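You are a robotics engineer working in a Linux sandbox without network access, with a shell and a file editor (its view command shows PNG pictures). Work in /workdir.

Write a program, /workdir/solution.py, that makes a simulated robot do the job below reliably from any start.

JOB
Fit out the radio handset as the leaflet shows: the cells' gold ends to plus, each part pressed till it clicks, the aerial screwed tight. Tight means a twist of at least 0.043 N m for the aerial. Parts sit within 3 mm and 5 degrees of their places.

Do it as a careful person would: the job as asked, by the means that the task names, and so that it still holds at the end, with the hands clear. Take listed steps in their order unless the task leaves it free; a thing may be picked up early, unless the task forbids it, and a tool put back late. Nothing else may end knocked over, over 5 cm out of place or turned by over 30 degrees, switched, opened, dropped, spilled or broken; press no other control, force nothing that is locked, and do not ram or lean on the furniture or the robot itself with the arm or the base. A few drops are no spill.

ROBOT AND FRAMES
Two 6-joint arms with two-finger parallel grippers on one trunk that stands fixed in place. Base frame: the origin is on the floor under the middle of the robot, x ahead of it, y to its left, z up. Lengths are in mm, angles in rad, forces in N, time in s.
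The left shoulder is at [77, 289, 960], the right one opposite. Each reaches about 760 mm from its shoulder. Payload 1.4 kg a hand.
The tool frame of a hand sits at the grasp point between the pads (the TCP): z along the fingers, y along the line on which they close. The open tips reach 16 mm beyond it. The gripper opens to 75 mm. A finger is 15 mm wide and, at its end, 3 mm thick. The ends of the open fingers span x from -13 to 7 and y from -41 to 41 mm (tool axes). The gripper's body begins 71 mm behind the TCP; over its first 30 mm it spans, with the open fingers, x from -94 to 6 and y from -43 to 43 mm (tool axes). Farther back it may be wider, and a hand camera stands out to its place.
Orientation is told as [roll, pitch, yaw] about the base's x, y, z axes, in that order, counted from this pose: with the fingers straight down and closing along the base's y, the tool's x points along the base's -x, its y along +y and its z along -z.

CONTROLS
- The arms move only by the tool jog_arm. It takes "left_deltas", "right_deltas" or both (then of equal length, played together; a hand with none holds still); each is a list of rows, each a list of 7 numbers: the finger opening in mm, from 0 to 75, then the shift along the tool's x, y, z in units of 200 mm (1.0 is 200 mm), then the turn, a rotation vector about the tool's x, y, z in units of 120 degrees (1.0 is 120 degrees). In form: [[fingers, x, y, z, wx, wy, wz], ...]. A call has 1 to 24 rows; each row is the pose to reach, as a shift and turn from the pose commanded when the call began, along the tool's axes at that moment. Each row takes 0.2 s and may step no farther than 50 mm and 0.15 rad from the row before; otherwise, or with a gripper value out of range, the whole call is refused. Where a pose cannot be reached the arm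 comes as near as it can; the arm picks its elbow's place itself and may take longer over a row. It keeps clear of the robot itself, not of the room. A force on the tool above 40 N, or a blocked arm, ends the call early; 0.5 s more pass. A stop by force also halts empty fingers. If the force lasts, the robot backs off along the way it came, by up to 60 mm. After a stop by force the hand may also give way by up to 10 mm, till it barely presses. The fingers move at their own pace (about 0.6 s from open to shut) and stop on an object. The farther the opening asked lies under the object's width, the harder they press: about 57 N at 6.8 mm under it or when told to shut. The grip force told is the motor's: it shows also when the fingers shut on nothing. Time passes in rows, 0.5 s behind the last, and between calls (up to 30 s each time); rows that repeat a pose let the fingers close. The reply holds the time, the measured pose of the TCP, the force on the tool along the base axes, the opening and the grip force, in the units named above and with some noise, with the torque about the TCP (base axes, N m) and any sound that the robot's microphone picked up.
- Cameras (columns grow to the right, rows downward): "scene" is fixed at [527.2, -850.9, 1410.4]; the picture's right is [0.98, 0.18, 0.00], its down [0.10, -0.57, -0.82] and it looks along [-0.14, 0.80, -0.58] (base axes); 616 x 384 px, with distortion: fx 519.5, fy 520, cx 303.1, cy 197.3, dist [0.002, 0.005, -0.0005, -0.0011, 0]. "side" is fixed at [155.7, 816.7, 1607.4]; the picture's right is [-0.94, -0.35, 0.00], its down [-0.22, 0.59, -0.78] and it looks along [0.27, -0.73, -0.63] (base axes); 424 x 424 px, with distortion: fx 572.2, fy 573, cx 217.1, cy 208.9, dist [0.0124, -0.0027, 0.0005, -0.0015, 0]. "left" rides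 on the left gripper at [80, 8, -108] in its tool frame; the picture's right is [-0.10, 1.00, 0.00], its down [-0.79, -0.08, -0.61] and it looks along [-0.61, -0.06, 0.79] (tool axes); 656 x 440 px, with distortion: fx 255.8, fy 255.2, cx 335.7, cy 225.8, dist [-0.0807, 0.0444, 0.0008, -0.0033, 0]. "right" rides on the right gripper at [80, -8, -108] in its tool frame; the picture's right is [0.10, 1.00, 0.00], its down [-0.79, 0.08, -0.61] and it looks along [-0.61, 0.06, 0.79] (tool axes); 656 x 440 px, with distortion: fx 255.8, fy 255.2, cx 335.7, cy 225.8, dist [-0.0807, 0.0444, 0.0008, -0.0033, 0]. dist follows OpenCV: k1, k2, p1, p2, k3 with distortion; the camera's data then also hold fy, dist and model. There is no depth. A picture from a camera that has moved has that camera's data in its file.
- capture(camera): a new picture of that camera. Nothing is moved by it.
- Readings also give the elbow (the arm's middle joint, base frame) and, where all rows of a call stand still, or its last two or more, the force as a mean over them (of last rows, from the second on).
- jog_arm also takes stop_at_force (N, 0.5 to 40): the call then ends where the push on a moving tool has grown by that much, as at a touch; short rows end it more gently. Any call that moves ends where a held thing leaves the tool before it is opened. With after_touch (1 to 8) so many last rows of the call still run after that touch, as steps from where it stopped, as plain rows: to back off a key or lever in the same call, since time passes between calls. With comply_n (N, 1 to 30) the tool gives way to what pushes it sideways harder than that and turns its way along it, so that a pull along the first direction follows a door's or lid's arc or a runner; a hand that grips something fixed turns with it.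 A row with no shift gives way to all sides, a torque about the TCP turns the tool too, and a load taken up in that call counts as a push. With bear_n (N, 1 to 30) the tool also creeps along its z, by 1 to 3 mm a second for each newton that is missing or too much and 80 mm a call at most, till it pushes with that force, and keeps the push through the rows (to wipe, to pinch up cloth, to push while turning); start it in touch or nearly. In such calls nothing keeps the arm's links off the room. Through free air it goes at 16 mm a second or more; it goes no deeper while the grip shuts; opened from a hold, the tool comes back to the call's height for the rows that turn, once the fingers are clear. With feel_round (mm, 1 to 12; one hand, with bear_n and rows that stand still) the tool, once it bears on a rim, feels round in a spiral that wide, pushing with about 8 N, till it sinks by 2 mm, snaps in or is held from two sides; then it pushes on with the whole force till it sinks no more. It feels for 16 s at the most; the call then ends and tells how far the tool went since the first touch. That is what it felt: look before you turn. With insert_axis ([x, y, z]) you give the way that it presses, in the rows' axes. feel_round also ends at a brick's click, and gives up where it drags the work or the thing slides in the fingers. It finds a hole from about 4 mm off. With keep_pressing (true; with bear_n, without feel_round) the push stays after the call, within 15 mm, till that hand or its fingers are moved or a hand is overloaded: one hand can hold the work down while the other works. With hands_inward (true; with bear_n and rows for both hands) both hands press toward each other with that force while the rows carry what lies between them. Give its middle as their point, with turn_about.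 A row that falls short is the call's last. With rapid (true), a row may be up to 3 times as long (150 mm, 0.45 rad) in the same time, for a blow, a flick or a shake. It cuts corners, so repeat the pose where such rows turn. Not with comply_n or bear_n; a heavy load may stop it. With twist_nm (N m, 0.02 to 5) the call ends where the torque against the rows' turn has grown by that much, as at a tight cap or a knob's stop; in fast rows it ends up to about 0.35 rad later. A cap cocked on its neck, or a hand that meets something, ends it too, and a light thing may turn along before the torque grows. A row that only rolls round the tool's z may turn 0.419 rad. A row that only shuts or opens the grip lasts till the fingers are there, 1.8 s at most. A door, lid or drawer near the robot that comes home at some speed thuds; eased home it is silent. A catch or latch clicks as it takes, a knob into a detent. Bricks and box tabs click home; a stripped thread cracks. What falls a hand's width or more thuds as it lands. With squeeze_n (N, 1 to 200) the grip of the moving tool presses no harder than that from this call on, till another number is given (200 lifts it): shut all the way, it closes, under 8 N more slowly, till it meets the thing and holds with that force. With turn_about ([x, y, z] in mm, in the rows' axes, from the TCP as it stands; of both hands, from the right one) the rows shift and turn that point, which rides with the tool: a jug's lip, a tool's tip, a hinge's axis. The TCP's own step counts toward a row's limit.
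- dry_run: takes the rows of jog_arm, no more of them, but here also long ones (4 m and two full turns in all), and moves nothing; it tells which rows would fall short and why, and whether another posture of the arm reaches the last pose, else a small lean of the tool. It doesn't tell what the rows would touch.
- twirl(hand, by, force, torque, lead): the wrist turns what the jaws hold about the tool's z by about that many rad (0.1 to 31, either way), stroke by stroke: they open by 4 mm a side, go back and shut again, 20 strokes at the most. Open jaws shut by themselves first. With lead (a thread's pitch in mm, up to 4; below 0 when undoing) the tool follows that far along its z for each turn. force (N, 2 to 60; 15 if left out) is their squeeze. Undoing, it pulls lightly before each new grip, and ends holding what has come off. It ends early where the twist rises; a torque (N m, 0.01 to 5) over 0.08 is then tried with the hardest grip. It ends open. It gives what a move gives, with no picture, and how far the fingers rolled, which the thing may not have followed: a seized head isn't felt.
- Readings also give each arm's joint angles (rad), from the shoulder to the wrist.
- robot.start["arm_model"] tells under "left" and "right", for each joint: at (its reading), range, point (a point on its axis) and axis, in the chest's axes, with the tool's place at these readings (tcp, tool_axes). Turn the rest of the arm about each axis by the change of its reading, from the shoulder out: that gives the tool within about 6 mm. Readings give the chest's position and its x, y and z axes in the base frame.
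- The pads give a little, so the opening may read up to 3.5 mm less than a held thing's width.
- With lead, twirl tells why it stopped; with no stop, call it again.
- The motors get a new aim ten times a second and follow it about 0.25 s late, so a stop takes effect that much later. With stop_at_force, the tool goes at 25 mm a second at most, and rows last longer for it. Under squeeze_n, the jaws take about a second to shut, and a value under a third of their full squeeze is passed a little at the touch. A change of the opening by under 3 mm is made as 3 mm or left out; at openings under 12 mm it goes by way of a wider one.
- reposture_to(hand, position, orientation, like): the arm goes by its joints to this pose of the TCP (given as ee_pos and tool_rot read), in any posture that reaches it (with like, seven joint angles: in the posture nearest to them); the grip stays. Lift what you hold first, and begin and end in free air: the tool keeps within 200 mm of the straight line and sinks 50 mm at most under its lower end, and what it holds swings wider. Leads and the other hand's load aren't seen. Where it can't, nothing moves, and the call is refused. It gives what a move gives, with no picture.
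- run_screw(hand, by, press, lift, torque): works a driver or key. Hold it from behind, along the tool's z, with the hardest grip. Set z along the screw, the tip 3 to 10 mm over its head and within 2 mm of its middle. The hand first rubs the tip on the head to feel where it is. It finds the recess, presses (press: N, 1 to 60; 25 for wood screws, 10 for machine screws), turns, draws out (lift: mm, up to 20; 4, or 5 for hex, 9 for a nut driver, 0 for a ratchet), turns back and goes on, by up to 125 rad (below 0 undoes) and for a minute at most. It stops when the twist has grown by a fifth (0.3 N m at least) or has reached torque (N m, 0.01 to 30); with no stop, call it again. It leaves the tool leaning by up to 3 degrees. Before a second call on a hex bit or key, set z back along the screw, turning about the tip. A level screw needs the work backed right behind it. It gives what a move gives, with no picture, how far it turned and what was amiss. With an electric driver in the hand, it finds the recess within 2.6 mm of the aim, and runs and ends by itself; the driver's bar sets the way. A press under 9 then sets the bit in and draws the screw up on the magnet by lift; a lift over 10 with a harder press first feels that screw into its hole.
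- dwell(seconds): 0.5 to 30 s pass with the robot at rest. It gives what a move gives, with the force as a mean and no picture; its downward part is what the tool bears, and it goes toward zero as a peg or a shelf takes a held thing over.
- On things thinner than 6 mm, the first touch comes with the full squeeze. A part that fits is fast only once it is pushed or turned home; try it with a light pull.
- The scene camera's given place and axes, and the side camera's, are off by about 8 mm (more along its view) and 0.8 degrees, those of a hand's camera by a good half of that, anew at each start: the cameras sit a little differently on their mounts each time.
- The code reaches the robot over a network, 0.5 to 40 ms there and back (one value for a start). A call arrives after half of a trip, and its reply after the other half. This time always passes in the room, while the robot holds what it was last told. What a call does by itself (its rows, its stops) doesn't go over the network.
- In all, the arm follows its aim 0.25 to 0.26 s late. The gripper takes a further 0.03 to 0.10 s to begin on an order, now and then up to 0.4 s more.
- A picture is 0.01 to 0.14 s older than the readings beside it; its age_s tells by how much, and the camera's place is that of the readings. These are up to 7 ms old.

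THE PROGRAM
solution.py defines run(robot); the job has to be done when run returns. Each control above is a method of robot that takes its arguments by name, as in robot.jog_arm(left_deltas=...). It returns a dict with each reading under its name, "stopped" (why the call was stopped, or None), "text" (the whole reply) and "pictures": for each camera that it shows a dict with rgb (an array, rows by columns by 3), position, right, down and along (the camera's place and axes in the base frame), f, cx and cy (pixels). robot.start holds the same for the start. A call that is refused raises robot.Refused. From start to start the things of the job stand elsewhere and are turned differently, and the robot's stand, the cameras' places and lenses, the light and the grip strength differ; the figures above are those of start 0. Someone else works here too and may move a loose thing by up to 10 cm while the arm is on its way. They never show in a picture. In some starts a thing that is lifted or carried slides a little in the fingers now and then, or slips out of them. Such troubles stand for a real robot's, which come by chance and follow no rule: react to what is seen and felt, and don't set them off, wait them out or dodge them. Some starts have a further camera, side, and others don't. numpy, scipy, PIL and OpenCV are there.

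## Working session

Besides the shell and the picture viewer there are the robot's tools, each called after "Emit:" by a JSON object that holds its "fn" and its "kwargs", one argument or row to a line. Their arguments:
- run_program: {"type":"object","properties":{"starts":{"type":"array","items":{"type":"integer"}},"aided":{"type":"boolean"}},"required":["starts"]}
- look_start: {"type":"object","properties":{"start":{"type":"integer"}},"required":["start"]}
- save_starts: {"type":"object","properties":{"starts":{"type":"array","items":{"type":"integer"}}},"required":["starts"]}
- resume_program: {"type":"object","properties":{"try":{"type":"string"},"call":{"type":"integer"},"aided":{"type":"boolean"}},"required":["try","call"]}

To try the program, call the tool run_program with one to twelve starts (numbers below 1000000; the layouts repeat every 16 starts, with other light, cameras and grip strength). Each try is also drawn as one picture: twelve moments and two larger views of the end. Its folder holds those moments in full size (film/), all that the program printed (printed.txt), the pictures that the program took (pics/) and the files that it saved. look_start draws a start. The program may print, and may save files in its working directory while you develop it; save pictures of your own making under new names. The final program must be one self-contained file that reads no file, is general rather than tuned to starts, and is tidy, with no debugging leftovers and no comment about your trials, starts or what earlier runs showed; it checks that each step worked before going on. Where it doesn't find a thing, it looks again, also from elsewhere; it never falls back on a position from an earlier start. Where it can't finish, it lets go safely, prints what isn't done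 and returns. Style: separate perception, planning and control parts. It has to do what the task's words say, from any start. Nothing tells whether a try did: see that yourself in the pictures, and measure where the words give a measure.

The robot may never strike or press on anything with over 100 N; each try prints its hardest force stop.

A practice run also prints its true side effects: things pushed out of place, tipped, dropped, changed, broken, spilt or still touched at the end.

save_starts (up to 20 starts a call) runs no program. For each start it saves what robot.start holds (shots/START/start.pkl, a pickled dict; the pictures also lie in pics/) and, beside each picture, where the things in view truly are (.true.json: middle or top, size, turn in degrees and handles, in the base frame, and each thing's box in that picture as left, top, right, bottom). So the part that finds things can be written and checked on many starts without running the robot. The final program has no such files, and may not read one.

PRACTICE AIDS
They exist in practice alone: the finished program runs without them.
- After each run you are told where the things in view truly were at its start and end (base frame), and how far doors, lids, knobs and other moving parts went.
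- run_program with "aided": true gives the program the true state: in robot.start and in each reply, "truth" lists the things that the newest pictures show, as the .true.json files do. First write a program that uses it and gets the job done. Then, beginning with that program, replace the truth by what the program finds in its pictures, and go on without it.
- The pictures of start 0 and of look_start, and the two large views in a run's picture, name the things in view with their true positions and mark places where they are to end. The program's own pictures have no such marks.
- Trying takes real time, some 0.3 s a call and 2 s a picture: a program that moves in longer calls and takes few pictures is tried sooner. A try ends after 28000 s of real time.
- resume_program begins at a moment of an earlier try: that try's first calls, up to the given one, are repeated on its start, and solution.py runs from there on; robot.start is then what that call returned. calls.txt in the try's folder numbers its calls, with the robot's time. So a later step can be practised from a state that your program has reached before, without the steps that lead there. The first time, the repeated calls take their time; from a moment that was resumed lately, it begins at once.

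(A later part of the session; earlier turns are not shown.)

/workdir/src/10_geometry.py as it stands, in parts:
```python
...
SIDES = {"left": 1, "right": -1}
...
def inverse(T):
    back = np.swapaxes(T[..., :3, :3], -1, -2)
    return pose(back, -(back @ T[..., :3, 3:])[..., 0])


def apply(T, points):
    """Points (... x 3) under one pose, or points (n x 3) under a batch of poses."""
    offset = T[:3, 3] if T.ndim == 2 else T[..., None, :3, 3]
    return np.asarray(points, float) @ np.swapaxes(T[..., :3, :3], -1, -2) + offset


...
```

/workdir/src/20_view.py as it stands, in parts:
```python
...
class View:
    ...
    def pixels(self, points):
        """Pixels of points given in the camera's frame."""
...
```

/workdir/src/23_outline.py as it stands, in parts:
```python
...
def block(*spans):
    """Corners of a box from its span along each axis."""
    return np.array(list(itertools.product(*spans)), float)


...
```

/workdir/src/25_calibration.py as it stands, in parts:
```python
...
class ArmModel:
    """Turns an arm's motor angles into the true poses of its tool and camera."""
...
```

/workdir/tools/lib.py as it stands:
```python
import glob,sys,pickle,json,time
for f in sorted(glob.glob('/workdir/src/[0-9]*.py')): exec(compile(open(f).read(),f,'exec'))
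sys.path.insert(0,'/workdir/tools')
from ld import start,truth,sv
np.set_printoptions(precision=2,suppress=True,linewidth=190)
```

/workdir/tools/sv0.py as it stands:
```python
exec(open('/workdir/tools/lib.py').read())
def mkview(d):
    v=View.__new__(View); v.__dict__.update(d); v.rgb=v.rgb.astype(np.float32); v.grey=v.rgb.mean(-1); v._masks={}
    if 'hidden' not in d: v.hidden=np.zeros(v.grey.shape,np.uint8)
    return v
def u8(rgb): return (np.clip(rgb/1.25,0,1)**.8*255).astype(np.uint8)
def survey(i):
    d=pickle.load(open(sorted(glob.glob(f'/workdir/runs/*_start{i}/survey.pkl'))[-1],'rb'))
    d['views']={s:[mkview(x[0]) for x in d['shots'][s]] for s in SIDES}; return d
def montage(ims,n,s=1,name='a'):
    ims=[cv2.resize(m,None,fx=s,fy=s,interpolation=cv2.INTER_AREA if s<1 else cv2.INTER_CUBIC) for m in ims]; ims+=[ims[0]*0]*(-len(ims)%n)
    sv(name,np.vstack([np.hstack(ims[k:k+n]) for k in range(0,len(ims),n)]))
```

Emit:
{"fn": "run_program", "kwargs": {
  "starts": [8,9,10,11,13,14,15]
}}

```text
start 8: the program ran to its end; ended at 140 s after 71 calls; force stops 0; side effects: none; picture: runs/014_start8/film.png
truly, at the start (base frame, mm): radio handset middle [433.0, 53.0, 767.0], turned -86.0 degrees; green cell middle [618.0, 7.0, 747.0], turned 82.0 degrees; green cell middle [599.0, 83.0, 747.0], turned -134.0 degrees; cell cover middle [386.0, 208.0, 752.0], turned 85.0 degrees; crystal middle [485.0, 185.0, 744.0], turned 42.0 degrees; red stick knob middle [549.0, -35.0, 750.0], turned -169.0 degrees; blue stick knob middle [523.0, 110.0, 750.0], turned -114.0 degrees; aerial middle [471.0, -90.0, 798.0], turned -90.0 degrees; cell holder middle [419.0, -90.0, 750.0], turned -90.0 degrees; black two-by-two sloped brick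 middle [405.0, -275.0, 752.0], turned 94.0 degrees; black two-by-two sloped brick middle [480.0, -275.0, 752.0], turned 97.0 degrees; yellow two-by-two sloped brick middle [405.0, -365.0, 752.0], turned 87.0 degrees; red two-by-two sloped brick middle [555.0, -275.0, 752.0], turned -90.0 degrees; red two-by-two sloped brick middle [480.0, -365.0, 752.0], turned 92.0 degrees
truly, at the end (base frame, mm): radio handset middle [433.0, 53.0, 767.0], turned -86.0 degrees; green cell middle [618.0, 7.0, 747.0], turned 82.0 degrees; green cell middle [599.0, 83.0, 747.0], turned -134.0 degrees; cell cover middle [386.0, 208.0, 752.0], turned 85.0 degrees; crystal middle [485.0, 185.0, 744.0], turned 42.0 degrees; red stick knob middle [549.0, -35.0, 750.0], turned -169.0 degrees; blue stick knob middle [523.0, 110.0, 750.0], turned -114.0 degrees; aerial middle [471.0, -90.0, 798.0], turned -90.0 degrees; black two-by-two sloped brick middle [405.0, -275.0, 752.0], turned 94.0 degrees; yellow two-by-two sloped brick middle [405.0, -365.0, 752.0], turned 87.0 degrees; black two-by-two sloped brick middle [480.0, -275.0, 752.0], turned 97.0 degrees; red two-by-two sloped brick middle [480.0, -365.0, 752.0], turned 92.0 degrees; toy wheel middle [485.0, -461.0, 754.0], turned to 0.0 degrees (shut 0.0, open 360.0); red two-by-two sloped brick middle [555.0, -275.0, 752.0], turned -90.0 degrees; cell holder middle [419.0, -90.0, 750.0], turned -90.0 degrees; grey two-by-four building plate middle [555.0, -365.0, 745.0], turned -82.0 degrees
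truly, parts that move: toy wheel turns from 0 (shut) to 360 (open) degrees: 0 at the start, 0 to 0 on the way, 0 at the end
{'left': 5, 'right': 5}
[428.92  44.6  739.97] 0.4847675145422682
{'left': 10, 'right': 11} [427.84  44.54 740.83] 0.6896718724076526 [array([  78.26,   12.65, -103.02]), array([  81.12,   -5.75, -111.32])]
[428.62  43.67 740.57] 0.6161554373593172 [array([  78.54,   11.49, -101.72]), array([  79.86,   -6.67, -110.08])] [array([  78.03,   11.15, -100.41]), array([  79.39,   -5.7 , -110.08])]

start 9: the program ran to its end; ended at 141 s after 71 calls; force stops 0; side effects: none; picture: runs/014_start9/film.png
truly, at the start (base frame, mm): radio handset middle [490.0, -35.0, 767.0], turned -174.0 degrees; green cell middle [617.0, -245.0, 747.0], turned -139.0 degrees; green cell middle [413.0, -303.0, 747.0], turned 174.0 degrees; cell cover middle [612.0, 108.0, 752.0], turned 169.0 degrees; crystal middle [484.0, 147.0, 744.0], turned 34.0 degrees; red stick knob middle [398.0, 132.0, 750.0], turned -85.0 degrees; blue stick knob middle [507.0, 77.0, 750.0], turned -156.0 degrees; aerial middle [639.0, -173.0, 798.0], turned -89.0 degrees; yellow two-by-two sloped brick middle [455.0, -465.0, 752.0], turned 87.0 degrees; black two-by-two sloped brick middle [455.0, -375.0, 752.0], turned 94.0 degrees; red two-by-two sloped brick middle [530.0, -465.0, 752.0], turned 92.0 degrees; toy wheel middle [535.0, -561.0, 754.0], turned to 0.0 degrees (shut 0.0, open 360.0); black two-by-two sloped brick middle [530.0, -375.0, 752.0], turned 97.0 degrees; dark grey wheeled base middle [575.0, -610.0, 758.0], turned -90.0 degrees; grey two-by-four building plate middle [605.0, -465.0, 745.0], turned -82.0 degrees; toy wheel middle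 [615.0, -561.0, 754.0], turned to 0.0 degrees (shut 0.0, open 360.0)
truly, at the end (base frame, mm): radio handset middle [490.0, -35.0, 767.0], turned -174.0 degrees; green cell middle [617.0, -245.0, 747.0], turned -139.0 degrees; green cell middle [413.0, -303.0, 747.0], turned 174.0 degrees; cell cover middle [612.0, 108.0, 752.0], turned 169.0 degrees; crystal middle [484.0, 147.0, 744.0], turned 34.0 degrees; red stick knob middle [398.0, 132.0, 750.0], turned -85.0 degrees; blue stick knob middle [507.0, 77.0, 750.0], turned -156.0 degrees; aerial middle [639.0, -173.0, 798.0], turned -89.0 degrees; black two-by-two sloped brick middle [455.0, -375.0, 752.0], turned 94.0 degrees; yellow two-by-two sloped brick middle [455.0, -465.0, 752.0], turned 87.0 degrees; black two-by-two sloped brick middle [530.0, -375.0, 752.0], turned 97.0 degrees; red two-by-two sloped brick middle [530.0, -465.0, 752.0], turned 92.0 degrees
truly, parts that move: toy wheel turns from 0 (shut) to 360 (open) degrees: 0 at the start, 0 to 0 on the way, 0 at the end; toy wheel turns from 0 (shut) to 360 (open) degrees: 0 at the start, 0 to 0 on the way, 0 at the end
{'left': 5, 'right': 4}
[486.25 -18.69 738.58] 0.5661563223283319
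{'left': 11, 'right': 11} [490.5  -12.73 736.64] 0.6710480147214979 [array([  85.94,   12.22, -107.93]), array([  81.48,  -10.39, -110.04])]
[489.54 -13.36 739.28] 0.7626939736096392 [array([  84.26,   11.11, -108.72]), array([  80.91,  -11.17, -111.13])] [array([  84.02,   10.31, -109.  ]), array([  80.69,  -10.24, -111.49])]

start 10: the program ran to its end; ended at 135 s after 71 calls; force stops 0; side effects: none; picture: runs/014_start10/film.png
truly, at the start (base frame, mm): radio handset middle [516.0, -98.0, 767.0], turned 137.0 degrees; green cell middle [513.0, -336.0, 747.0], turned -165.0 degrees; green cell middle [636.0, -264.0, 747.0], turned 52.0 degrees; cell cover middle [511.0, 108.0, 752.0], turned -116.0 degrees; crystal middle [587.0, 43.0, 744.0], turned 63.0 degrees; red stick knob middle [393.0, 60.0, 750.0], turned -17.0 degrees; blue stick knob middle [421.0, 126.0, 750.0], turned 66.0 degrees; aerial middle [541.0, -274.0, 798.0], turned -97.0 degrees; yellow two-by-two sloped brick middle [455.0, -515.0, 752.0], turned 87.0 degrees; black two-by-two sloped brick middle [455.0, -425.0, 752.0], turned 94.0 degrees; red two-by-two sloped brick middle [530.0, -515.0, 752.0], turned 92.0 degrees; black two-by-two sloped brick middle [530.0, -425.0, 752.0], turned 97.0 degrees; toy wheel middle [535.0, -611.0, 754.0], turned to 0.0 degrees (shut 0.0, open 360.0); cell holder middle [489.0, -267.0, 750.0], turned -97.0 degrees; grey two-by-four building plate middle [605.0, -515.0, 745.0], turned -82.0 degrees; dark grey wheeled base middle [575.0, -660.0, 758.0], turned -90.0 degrees
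truly, at the end (base frame, mm): radio handset middle [516.0, -98.0, 767.0], turned 137.0 degrees; green cell middle [513.0, -336.0, 747.0], turned -165.0 degrees; green cell middle [636.0, -264.0, 747.0], turned 52.0 degrees; cell cover middle [511.0, 108.0, 752.0], turned -116.0 degrees; crystal middle [587.0, 43.0, 744.0], turned 63.0 degrees; red stick knob middle [393.0, 60.0, 750.0], turned -17.0 degrees; blue stick knob middle [421.0, 126.0, 750.0], turned 66.0 degrees; aerial middle [541.0, -274.0, 798.0], turned -97.0 degrees; black two-by-two sloped brick middle [455.0, -425.0, 752.0], turned 94.0 degrees; cell holder middle [489.0, -267.0, 750.0], turned -97.0 degrees; black two-by-two sloped brick middle [530.0, -425.0, 752.0], turned 97.0 degrees; yellow two-by-two sloped brick middle [455.0, -515.0, 752.0], turned 87.0 degrees
truly, parts that move: toy wheel turns from 0 (shut) to 360 (open) degrees: 0 at the start, 0 to 0 on the way, 0 at the end
{'left': 0, 'right': 5}
[515.27 -96.1  737.54] 0.43959567329617216
{'left': 4, 'right': 12} [514.62 -93.2  739.72] 0.6775838854708701 [array([  77.28,    9.27, -108.12]), array([  79.27,   -6.07, -107.34])]
[516.16 -95.74 739.68] 0.7269341827600897 [array([  77.46,    9.6 , -103.95]), array([  78.84,   -7.18, -107.29])] [array([  77.9 ,    8.92, -103.47]), array([  78.28,   -6.92, -107.71])]

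start 11: the program ran to its end; ended at 142 s after 72 calls; force stops 0; side effects: none; picture: runs/014_start11/film.png
truly, at the start (base frame, mm): radio handset middle [441.0, 97.0, 767.0], turned 179.0 degrees; green cell middle [506.0, -156.0, 747.0], turned 157.0 degrees; green cell middle [360.0, 11.0, 747.0], turned 141.0 degrees; cell cover middle [573.0, 220.0, 752.0], turned -74.0 degrees; crystal middle [496.0, 194.0, 744.0], turned -125.0 degrees; red stick knob middle [579.0, 89.0, 750.0], turned 128.0 degrees; blue stick knob middle [341.0, -54.0, 750.0], turned 119.0 degrees; aerial middle [546.0, -112.0, 798.0], turned -117.0 degrees; cell holder middle [500.0, -88.0, 750.0], turned -117.0 degrees; black two-by-two sloped brick middle [405.0, -275.0, 752.0], turned 94.0 degrees; black two-by-two sloped brick middle [480.0, -275.0, 752.0], turned 97.0 degrees; yellow two-by-two sloped brick middle [405.0, -365.0, 752.0], turned 87.0 degrees; red two-by-two sloped brick middle [555.0, -275.0, 752.0], turned -90.0 degrees; red two-by-two sloped brick middle [480.0, -365.0, 752.0], turned 92.0 degrees
truly, at the end (base frame, mm): radio handset middle [441.0, 97.0, 767.0], turned 179.0 degrees; green cell middle [506.0, -156.0, 747.0], turned 157.0 degrees; green cell middle [360.0, 11.0, 747.0], turned 141.0 degrees; cell cover middle [573.0, 220.0, 752.0], turned -74.0 degrees; crystal middle [496.0, 194.0, 744.0], turned -125.0 degrees; red stick knob middle [579.0, 89.0, 750.0], turned 128.0 degrees; blue stick knob middle [341.0, -54.0, 750.0], turned 119.0 degrees; aerial middle [546.0, -112.0, 798.0], turned -117.0 degrees; black two-by-two sloped brick middle [405.0, -275.0, 752.0], turned 94.0 degrees; yellow two-by-two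 sloped brick middle [405.0, -365.0, 752.0], turned 87.0 degrees; black two-by-two sloped brick middle [480.0, -275.0, 752.0], turned 97.0 degrees; red two-by-two sloped brick middle [480.0, -365.0, 752.0], turned 92.0 degrees; toy wheel middle [485.0, -461.0, 754.0], turned to 0.0 degrees (shut 0.0, open 360.0); red two-by-two sloped brick middle [555.0, -275.0, 752.0], turned -90.0 degrees; grey two-by-four building plate middle [555.0, -365.0, 745.0], turned -82.0 degrees; dark grey wheeled base middle [525.0, -510.0, 758.0], turned -90.0 degrees
truly, parts that move: toy wheel turns from 0 (shut) to 360 (open) degrees: 0 at the start, 0 to 0 on the way, 0 at the end
{'left': 3, 'right': 5}
[427.3   91.72 742.99] 0.4927905578671869
{'left': 9, 'right': 12} [430.54  88.55 742.39] 0.7034554706000337 [array([  77.08,    4.67, -112.03]), array([  83.96,   -8.35, -110.23])]
[431.66  88.81 741.27] 0.6983875530318538 [array([  76.76,    4.93, -110.9 ]), array([  83.84,   -9.12, -108.43])] [array([  76.8 ,    4.43, -110.59]), array([  82.85,   -8.56, -107.97])]

start 13: the program ran to its end; ended at 137 s after 71 calls; force stops 0; side effects: none; picture: runs/014_start13/film.png
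truly, at the start (base frame, mm): radio handset middle [455.0, 110.0, 767.0], turned -90.0 degrees; green cell middle [595.0, -16.0, 747.0], turned 80.0 degrees; green cell middle [382.0, -3.0, 747.0], turned -161.0 degrees; cell cover middle [575.0, 86.0, 752.0], turned -170.0 degrees; crystal middle [347.0, 275.0, 744.0], turned 98.0 degrees; red stick knob middle [498.0, 254.0, 750.0], turned -41.0 degrees; blue stick knob middle [342.0, 68.0, 750.0], turned -90.0 degrees; aerial middle [514.0, -124.0, 798.0], turned -112.0 degrees; yellow two-by-two sloped brick middle [405.0, -315.0, 752.0], turned 87.0 degrees; toy wheel middle [485.0, -411.0, 754.0], turned to 0.0 degrees (shut 0.0, open 360.0); red two-by-two sloped brick middle [480.0, -315.0, 752.0], turned 92.0 degrees; black two-by-two sloped brick middle [405.0, -225.0, 752.0], turned 94.0 degrees; toy wheel middle [485.0, -509.0, 754.0], turned to 0.0 degrees (shut 0.0, open 360.0); dark grey wheeled base middle [525.0, -460.0, 758.0], turned -90.0 degrees; black two-by-two sloped brick middle [480.0, -225.0, 752.0], turned 97.0 degrees; toy wheel middle [565.0, -411.0, 754.0], turned to 0.0 degrees (shut 0.0, open 360.0)
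truly, at the end (base frame, mm): radio handset middle [455.0, 110.0, 767.0], turned -90.0 degrees; green cell middle [595.0, -16.0, 747.0], turned 80.0 degrees; green cell middle [382.0, -3.0, 747.0], turned -161.0 degrees; cell cover middle [575.0, 86.0, 752.0], turned -170.0 degrees; crystal middle [347.0, 275.0, 744.0], turned 98.0 degrees; red stick knob middle [498.0, 254.0, 750.0], turned -41.0 degrees; blue stick knob middle [342.0, 68.0, 750.0], turned -90.0 degrees; aerial middle [514.0, -124.0, 798.0], turned -112.0 degrees; yellow two-by-two sloped brick middle [405.0, -315.0, 752.0], turned 87.0 degrees; black two-by-two sloped brick middle [405.0, -225.0, 752.0], turned 94.0 degrees; red two-by-two sloped brick middle [480.0, -315.0, 752.0], turned 92.0 degrees; black two-by-two sloped brick middle [480.0, -225.0, 752.0], turned 97.0 degrees; toy wheel middle [485.0, -411.0, 754.0], turned to 0.0 degrees (shut 0.0, open 360.0); dark grey wheeled base middle [525.0, -460.0, 758.0], turned -90.0 degrees; grey two-by-four building plate middle [555.0, -315.0, 745.0], turned -82.0 degrees; toy wheel middle [485.0, -509.0, 754.0], turned to 0.0 degrees (shut 0.0, open 360.0)
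truly, parts that move: toy wheel turns from 0 (shut) to 360 (open) degrees: 0 at the start, 0 to 0 on the way, 0 at the end; toy wheel turns from 0 (shut) to 360 (open) degrees: 0 at the start, 0 to 0 on the way, 0 at the end; toy wheel turns from 0 (shut) to 360 (open) degrees: 0 at the start, 0 to 0 on the way, 0 at the end; toy wheel turns from 0 (shut) to 360 (open) degrees: 0 at the start, 0 to 0 on the way, 0 at the end
{'left': 5, 'right': 5}
[447.34 117.47 741.94] 0.3801184582823977
{'left': 12, 'right': 11} [446.08 115.54 743.21] 0.486509237390904 [array([  87.64,    9.28, -115.91]), array([  83.57,   -5.39, -106.42])]
[446.57 116.47 742.23] 0.4875110508802093 [array([  87.95,    9.48, -115.63]), array([  83.91,   -5.72, -105.27])] [array([  87.27,    9.04, -116.32]), array([  81.56,   -4.98, -103.32])]

start 14: the program ran to its end; ended at 142 s after 71 calls; force stops 0; side effects: none; picture: runs/014_start14/film.png
truly, at the start (base frame, mm): radio handset middle [469.0, 9.0, 767.0], turned -80.0 degrees; green cell middle [621.0, -68.0, 747.0], turned 102.0 degrees; green cell middle [625.0, -181.0, 747.0], turned -158.0 degrees; cell cover middle [602.0, 96.0, 752.0], turned 102.0 degrees; crystal middle [368.0, 63.0, 744.0], turned -11.0 degrees; red stick knob middle [533.0, 244.0, 750.0], turned 14.0 degrees; blue stick knob middle [445.0, 133.0, 750.0], turned -122.0 degrees; aerial middle [518.0, -165.0, 798.0], turned -92.0 degrees; cell holder middle [466.0, -163.0, 750.0], turned -92.0 degrees; black two-by-two sloped brick middle [455.0, -325.0, 752.0], turned 94.0 degrees; black two-by-two sloped brick middle [530.0, -325.0, 752.0], turned 97.0 degrees; yellow two-by-two sloped brick middle [455.0, -415.0, 752.0],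 turned 87.0 degrees; red two-by-two sloped brick middle [605.0, -325.0, 752.0], turned -90.0 degrees; red two-by-two sloped brick middle [530.0, -415.0, 752.0], turned 92.0 degrees
truly, at the end (base frame, mm): radio handset middle [469.0, 9.0, 767.0], turned -80.0 degrees; green cell middle [621.0, -68.0, 747.0], turned 102.0 degrees; green cell middle [625.0, -181.0, 747.0], turned -158.0 degrees; cell cover middle [602.0, 96.0, 752.0], turned 102.0 degrees; crystal middle [368.0, 63.0, 744.0], turned -11.0 degrees; red stick knob middle [533.0, 244.0, 750.0], turned 14.0 degrees; blue stick knob middle [445.0, 133.0, 750.0], turned -122.0 degrees; aerial middle [518.0, -165.0, 798.0], turned -92.0 degrees; black two-by-two sloped brick middle [455.0, -325.0, 752.0], turned 94.0 degrees; yellow two-by-two sloped brick middle [455.0, -415.0, 752.0], turned 87.0 degrees; black two-by-two sloped brick middle [530.0, -325.0, 752.0], turned 97.0 degrees; cell holder middle [466.0, -163.0, 750.0], turned -92.0 degrees; red two-by-two sloped brick middle [530.0, -415.0, 752.0], turned 92.0 degrees; toy wheel middle [535.0, -511.0, 754.0], turned to 0.0 degrees (shut 0.0, open 360.0); red two-by-two sloped brick middle [605.0, -325.0, 752.0], turned -90.0 degrees
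truly, parts that move: toy wheel turns from 0 (shut) to 360 (open) degrees: 0 at the start, 0 to 0 on the way, 0 at the end
{'left': 6, 'right': 5}
[454.84  25.89 744.95] 0.5404535793174817
{'left': 11, 'right': 12} [458.27  28.76 740.29] 0.7343913064798079 [array([  80.49,    8.86, -110.83]), array([  76.86,   -7.62, -108.34])]
[458.93  28.81 742.58] 0.7349086340328019 [array([  78.48,    7.87, -109.45]), array([  75.88,   -7.93, -108.23])] [array([  78.29,    7.64, -109.29]), array([  75.32,   -7.49, -108.5 ])]

start 15: the program ran to its end; ended at 127 s after 70 calls; force stops 0; side effects: none; picture: runs/014_start15/film.png
truly, at the start (base frame, mm): radio handset middle [540.0, 68.0, 767.0], turned 171.0 degrees; green cell middle [400.0, -134.0, 747.0], turned 150.0 degrees; green cell middle [623.0, -112.0, 747.0], turned -175.0 degrees; cell cover middle [537.0, 215.0, 752.0], turned 58.0 degrees; crystal middle [448.0, 199.0, 744.0], turned 170.0 degrees; red stick knob middle [392.0, 268.0, 750.0], turned -140.0 degrees; blue stick knob middle [406.0, 185.0, 750.0], turned 175.0 degrees; aerial middle [506.0, -57.0, 798.0], turned -79.0 degrees; yellow two-by-two sloped brick middle [455.0, -315.0, 752.0], turned 87.0 degrees; toy wheel middle [535.0, -411.0, 754.0], turned to 0.0 degrees (shut 0.0, open 360.0); black two-by-two sloped brick middle [455.0, -225.0, 752.0], turned 94.0 degrees; toy wheel middle [535.0, -509.0, 754.0], turned to 0.0 degrees (shut 0.0, open 360.0); red two-by-two sloped brick middle [530.0, -315.0, 752.0], turned 92.0 degrees; dark grey wheeled base middle [575.0, -460.0, 758.0], turned -90.0 degrees; black two-by-two sloped brick middle [530.0, -225.0, 752.0], turned 97.0 degrees; toy wheel middle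 [615.0, -411.0, 754.0], turned to 0.0 degrees (shut 0.0, open 360.0)
truly, at the end (base frame, mm): radio handset middle [540.0, 68.0, 767.0], turned 171.0 degrees; green cell middle [400.0, -134.0, 747.0], turned 150.0 degrees; green cell middle [623.0, -112.0, 747.0], turned -175.0 degrees; cell cover middle [537.0, 215.0, 752.0], turned 58.0 degrees; crystal middle [448.0, 199.0, 744.0], turned 170.0 degrees; red stick knob middle [392.0, 268.0, 750.0], turned -140.0 degrees; blue stick knob middle [406.0, 185.0, 750.0], turned 175.0 degrees; aerial middle [506.0, -57.0, 798.0], turned -79.0 degrees; yellow two-by-two sloped brick middle [455.0, -315.0, 752.0], turned 87.0 degrees; black two-by-two sloped brick middle [455.0, -225.0, 752.0], turned 94.0 degrees; red two-by-two sloped brick middle [530.0, -315.0, 752.0], turned 92.0 degrees; black two-by-two sloped brick middle [530.0, -225.0, 752.0], turned 97.0 degrees; toy wheel middle [535.0, -411.0, 754.0], turned to 0.0 degrees (shut 0.0, open 360.0); dark grey wheeled base middle [575.0, -460.0, 758.0], turned -90.0 degrees; toy wheel middle [535.0, -509.0, 754.0], turned to 0.0 degrees (shut 0.0, open 360.0); cell holder middle [455.0, -68.0, 750.0], turned -79.0 degrees
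truly, parts that move: toy wheel turns from 0 (shut) to 360 (open) degrees: 0 at the start, 0 to 0 on the way, 0 at the end; toy wheel turns from 0 (shut) to 360 (open) degrees: 0 at the start, 0 to 0 on the way, 0 at the end; toy wheel turns from 0 (shut) to 360 (open) degrees: 0 at the start, 0 to 0 on the way, 0 at the end; toy wheel turns from 0 (shut) to 360 (open) degrees: 0 at the start, 0 to 0 on the way, 0 at the end
{'left': 0, 'right': 4}
[529.44  78.59 741.  ] 1.0709334521006795
{'left': 7, 'right': 11} [537.96  64.04 741.71] 0.7755572467343064 [array([  76.24,    8.72, -108.73]), array([  77.99,  -11.74, -103.95])]
[538.87  62.36 741.39] 0.9246438794781848 [array([  76.78,    9.01, -106.25]), array([  76.56,  -13.53, -103.82])] [array([  76.92,    8.02, -104.76]), array([  75.36,  -12.74, -102.65])]
```

```bash
cd /workdir && cat tools/dims.py | head -60; cat > tools/v1.py <<'E'
exec(open('/workdir/tools/sv0.py').read())
d=survey(int(sys.argv[1]))
vs=d['views']['left'][:6]+d['views']['right'][:6]
montage([u8(v.rgb) for v in vs],3,1)
E
python3 tools/v1.py 1
```

```text
exec(open('/workdir/tools/cal0.py').read().split("if __name__")[0])
from scipy.optimize import least_squares
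def shapes(name,d):
    if 'knob' in name: return [(name.split()[0],lathe((0,d[0]),(d[3],d[0]))),(name.split()[0],lathe((d[2],d[1]),(d[3]-d[4],d[1]),(d[3],d[1]-d[4])))]
    if 'cover' in name: return [('black',block((-d[0]/2,d[0]/2),(-d[1]/2,d[1]/2),(0,d[2])))]
    if 'crystal' in name: return [('orange',block((-d[0]/2,d[0]/2),(-d[1]/2,d[1]/2),(0,d[2])))]
    if 'green' in name: return [('green',lathe((-d[1]/2,d[0]),(8,d[0]))[:,[2,0,1]]+[0,0,7]),('gold',lathe((8,d[0]),(d[1]/2,d[0]))[:,[2,0,1]]+[0,0,7])]
    if 'aerial' in name: return [('black',lathe((0,d[0]),(d[1],d[0]),(d[2],3.5))),('black',lathe((d[3],d[4]),(d[5]-1,d[4]),(d[5],d[4]-1)))]
D0={'red stick knob':[6.5,9,12,20,1],'blue stick knob':[6.5,9,12,20,1],'cell cover':[65,54,22.5],'crystal':[16,24,8],'green cell':[7,49],'aerial':[7.5,24,29,94,3.5,100]}
def draw(v,T,pcs,z=4,h=32):
    c=v.project(apply(T,np.vstack([p for _,p in pcs]))); m=((c.min(0)+c.max(0))/2).astype(int); h=int(np.ptp(c,axis=0).max()/2+8); z=200/(2*h)
    M=np.array([[z,0,-(m[0]-h)*z],[0,z,-(m[1]-h)*z]]); im=cv2.warpAffine((np.clip(v.rgb/1.2,0,1)**.7*255).astype(np.uint8),M,(200,200),flags=cv2.INTER_CUBIC)
    for col,pl,px,o in outline(v,T,pcs,v.hidden):
        e=edge_offsets(v,col,px,o,2)
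        for p,k in zip(px,e): cv2.circle(im,tuple((M@np.r_[p,1]).round().astype(int).tolist()),1,(0,255,0) if abs(k)<1 else (255,0,255),-1)
    return im
if __name__=='__main__':
  rows=[]
  for run,i in (('011_start4',4),('011_start7',7),('011_start10',10)):
    D,_=load(run); TT=truth(i); h=[t for t in TT if 'handset' in t['name']][0]
    Hi=inverse(shift(h['centre'][0],h['centre'][1],740)@turn(Z,np.radians(h['yaw'])))
    V=[]
    for d in D:
        v=d['v']; v.pose=d['C']; v.hidden=np.zeros(v.grey.shape,np.uint8); v.hidden[185:,130:560]=255
        if np.sqrt(np.trace(np.linalg.inv(d['I'])[3:,3:]))<.012: V.append(v)
    row=[]
    for t in TT:
        if t['name'] not in D0: continue
        d=np.array(D0[t['name']],float); best=None
        for flip in ((0,180) if 'green' in t['name'] else (0,)):
            T=Hi@shift(t['centre'][0],t['centre'][1],748 if t['name']=='aerial' else 740)@turn(Z,np.radians(t['yaw']+flip))
            W=[v for v in V if v.inside(v.project(T[:3,3]),25) and v.project(T[:3,3])[1]<170]; W=sorted(W,key=lambda v:np.linalg.norm(v.pose[:3,3]-T[:3,3]))[:14]
            if len(W)<3: continue
            r=fit_outline(W,shapes(t['name'],d),T,spread([5]*3,[1e-3]*2,.1),4)
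            if best is None or r[1]>best[1]: best=r
        if best is None: continue
        T=best[0]; Ts=[fit_outline([v],shapes(t['name'],d),T,spread([2,2,1e-2],[1e-3]*2,.01),2)[0] for v in W]
        def cost(d):
            o=[]
            for v,Tv in zip(W,Ts):
                for col,pl,px,ow in outline(v,Tv,shapes(t['name'],d),v.hidden):
                    e=edge_offsets(v,col,px,ow,3); o.append(e[~np.isnan(e)])
            o=np.concatenate(o); return np.mean(np.minimum(o**2,1))
        for it in range(3):
            for k in range(len(d)):
                s=np.linspace(-1,1,7)*(2 if d[k]>10 else .8)/(1+it*.5); c=[cost(d+np.eye(len(d))[k]*a) for a in s]; a=np.polyfit(s,c,2)
                if a[0]>0: d[k]+=np.clip(-a[1]/2/a[0],s[0],s[-1])
            Ts=[fit_outline([v],shapes(t['name'],d),Tv,spread([2,2,1e-2],[1e-3]*2,.01),2)[0] for v,Tv in zip(W,Ts)]
        print(i,t['name'],len(W),round(best[1],2),(inverse(Hi)@T)[:3,3],t['centre'],d,round(cost(d)**.5,2),np.std([x[:2,3] for x in Ts],0))
        row.append(draw(W[0],Ts[0],shapes(t['name'],d)))
    rows.append(np.hstack(row+[row[0]*0]*(7-len(row))))
  sv('a',np.vstack(rows))
```

View /workdir/tmp/a.png

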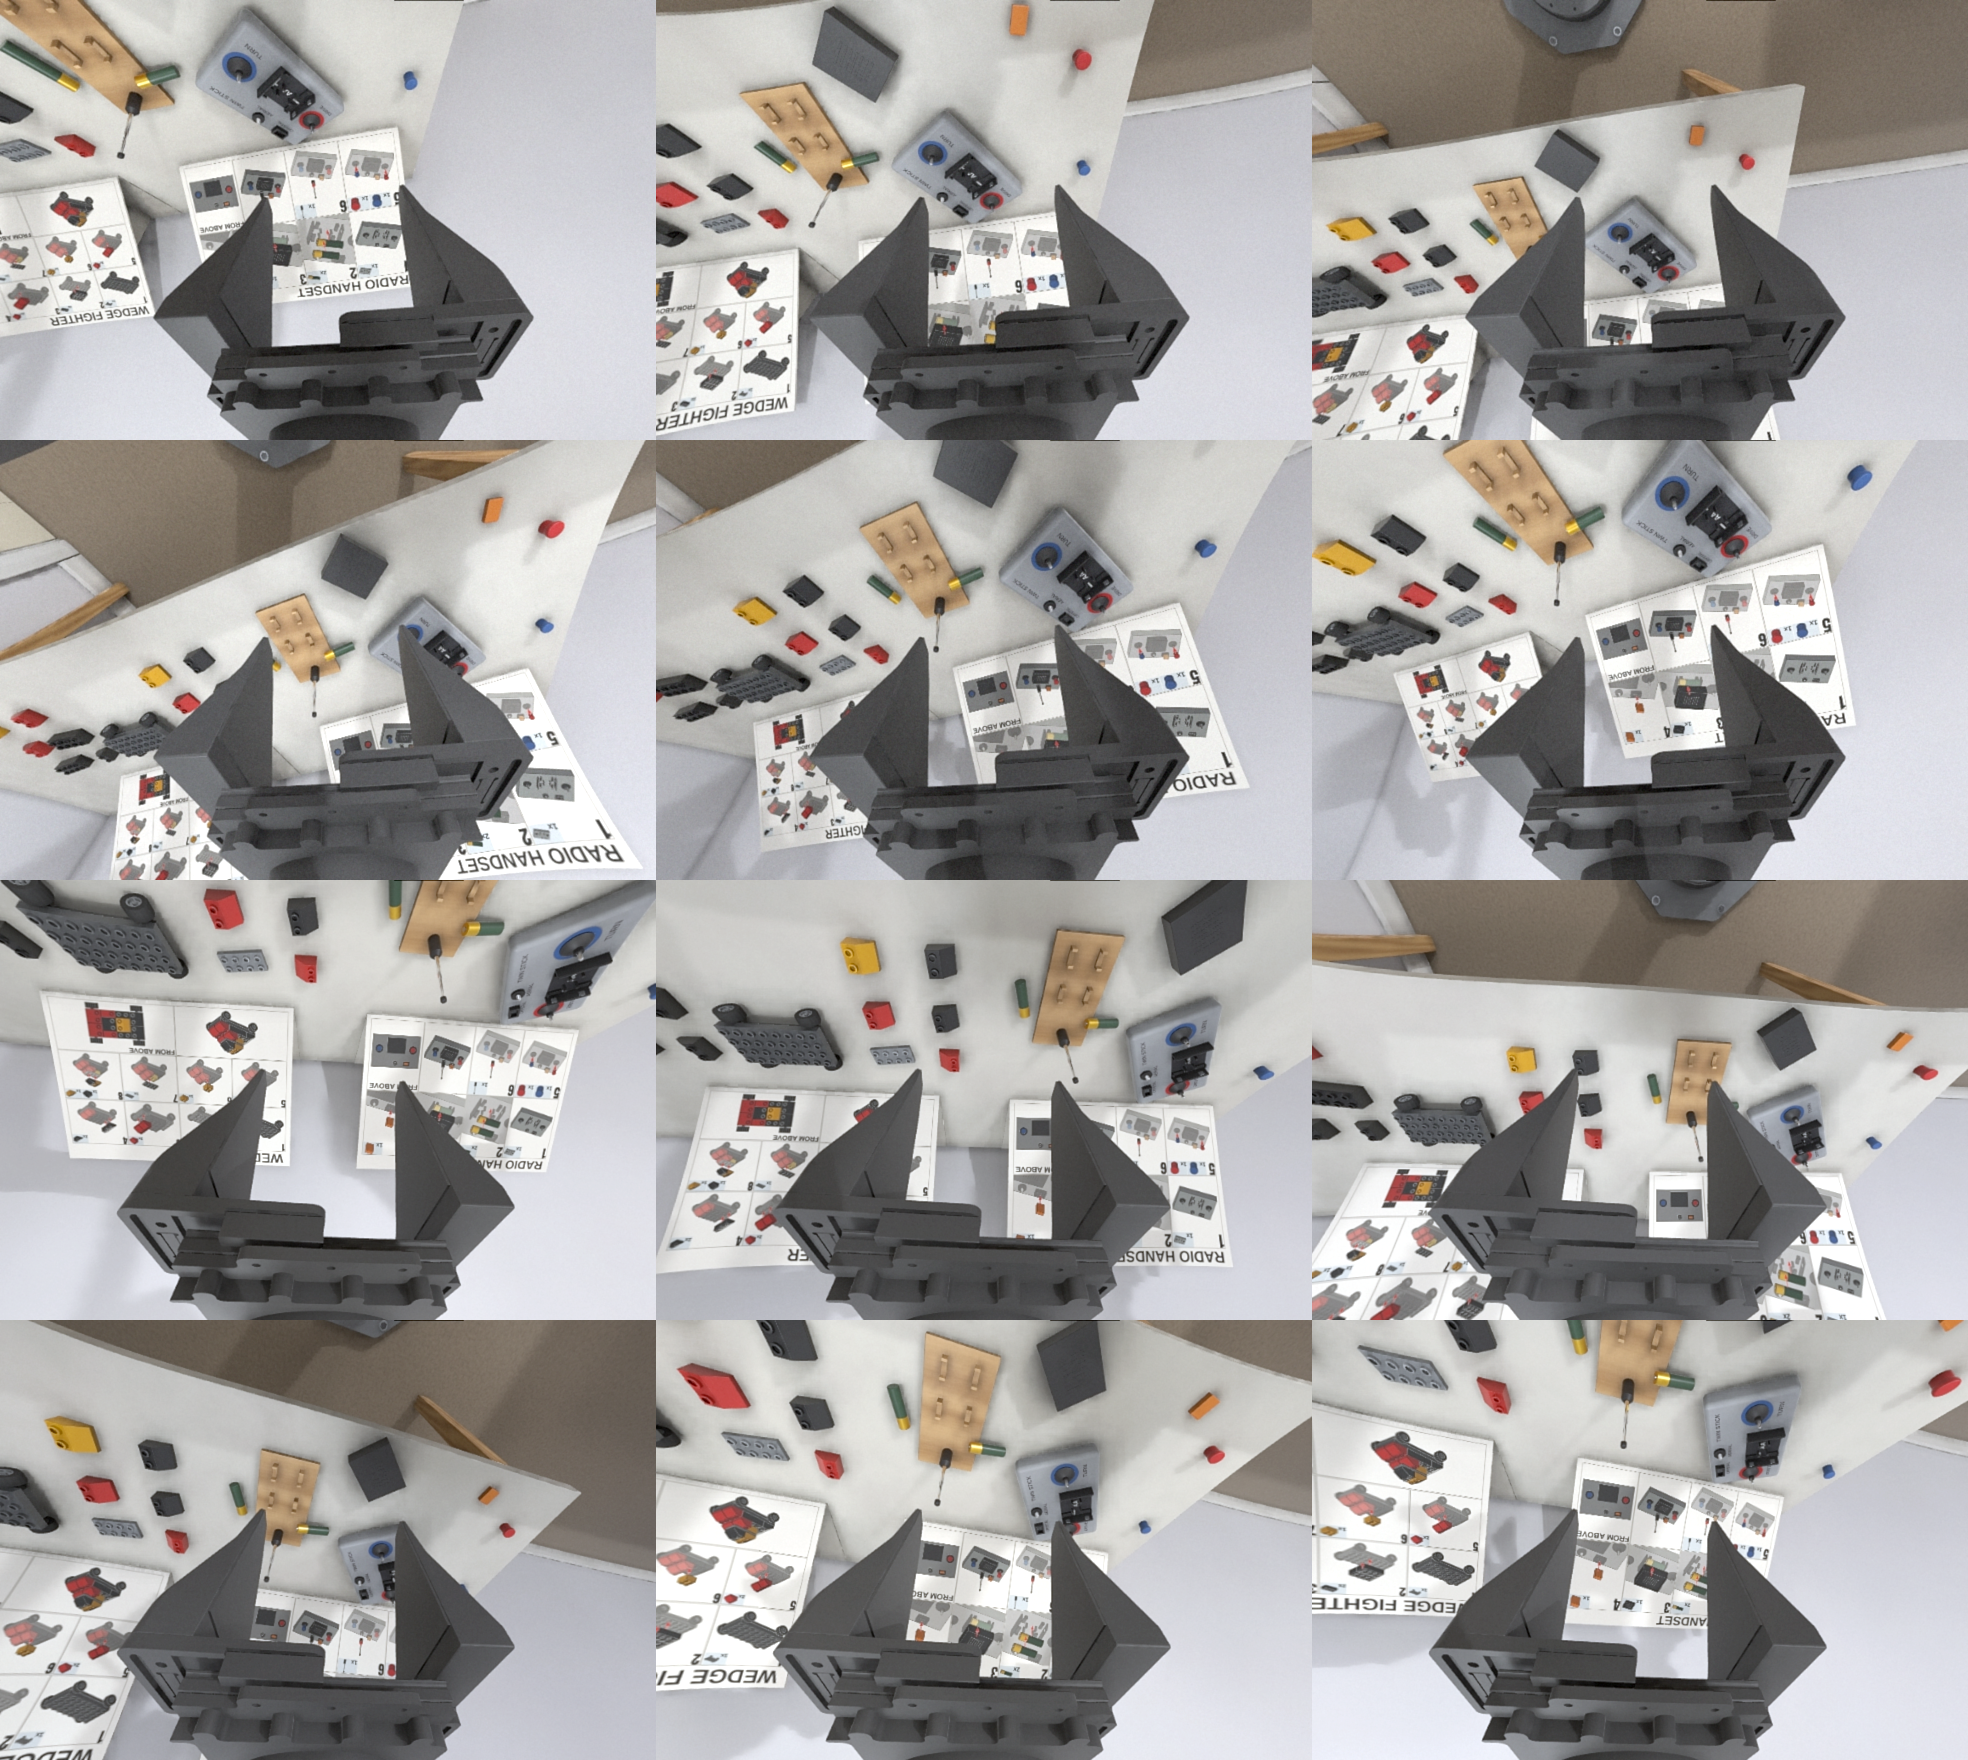

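```bash
cd /workdir && cat > src/24_hand.py <<'E'
# ======================================================================================
# Perception: the hand's own shape, in the tool's frame
# ======================================================================================

TIP = 15.3
# sections of a finger: z, x of its back and of its front, thickness
FINGER = np.array([[TIP, -4.9, 6.1, 2.9], [0.0, -18.5, 6.5, 5.0], [-13.0, -29.0, 7.0, 7.4], [-20.0, -35.0, 7.0, 9.8],
                   [-38.0, -55.0, 7.0, 17.0], [-55.0, -88.0, 7.0, 24.0], [-71.0, -90.0, 7.0, 24.5]])
PALM = block((-94, 8), (-47, 47), (-101, -60))


def hand_mask(view, mount, opening, margin=2):
    """255 where the hand fills the picture of its own camera."""
    mask = np.zeros(view.grey.shape, np.uint8)
    sections = [block((back, front), (opening / 2, opening / 2 + thick), (z,)) for z, back, front, thick in FINGER]
    solids = [np.vstack(pair) * (1, sign, 1) for pair in itertools.pairwise(sections) for sign in (1, -1)]
    for solid in solids + [PALM]:
        corners = view.pixels(apply(inverse(mount), solid))
        cv2.fillConvexPoly(mask, cv2.convexHull(np.int32(np.round(corners))), 255)
    mask[int(corners[:, 1].min()) + 60:] = 255
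    return cv2.dilate(mask, np.ones((2 * margin + 1,) * 2, np.uint8))


E
cat >> tools/sv0.py <<'E'

def survey2(i):
    d=survey(i); d['all']=[]
    for s in SIDES:
        m=ArmModel(s,d['models'][s][0]); m.errors=d['models'][s][1]; d[s]=m
        for v in d['views'][s]: v.hidden=hand_mask(v,m.mount,75.); d['all'].append(v)
    return d
E
cat > tools/v1.py <<'E'
exec(open('/workdir/tools/sv0.py').read())
ims=[]
for i in (1,9):
  d=survey2(i)
  for s in SIDES:
    v=d['views'][s][0]; im=u8(np.percentile([x.rgb for x in d['views'][s]],80,axis=0)*1.5)
    cv2.drawContours(im,cv2.findContours(hand_mask(v,d[s].mount,75.,0),cv2.RETR_LIST,cv2.CHAIN_APPROX_NONE)[0],-1,(255,0,0),1); ims.append(im[150:])
montage(ims,2,1.2)
E
python3 tools/v1.py
```

```text
(no output)
```

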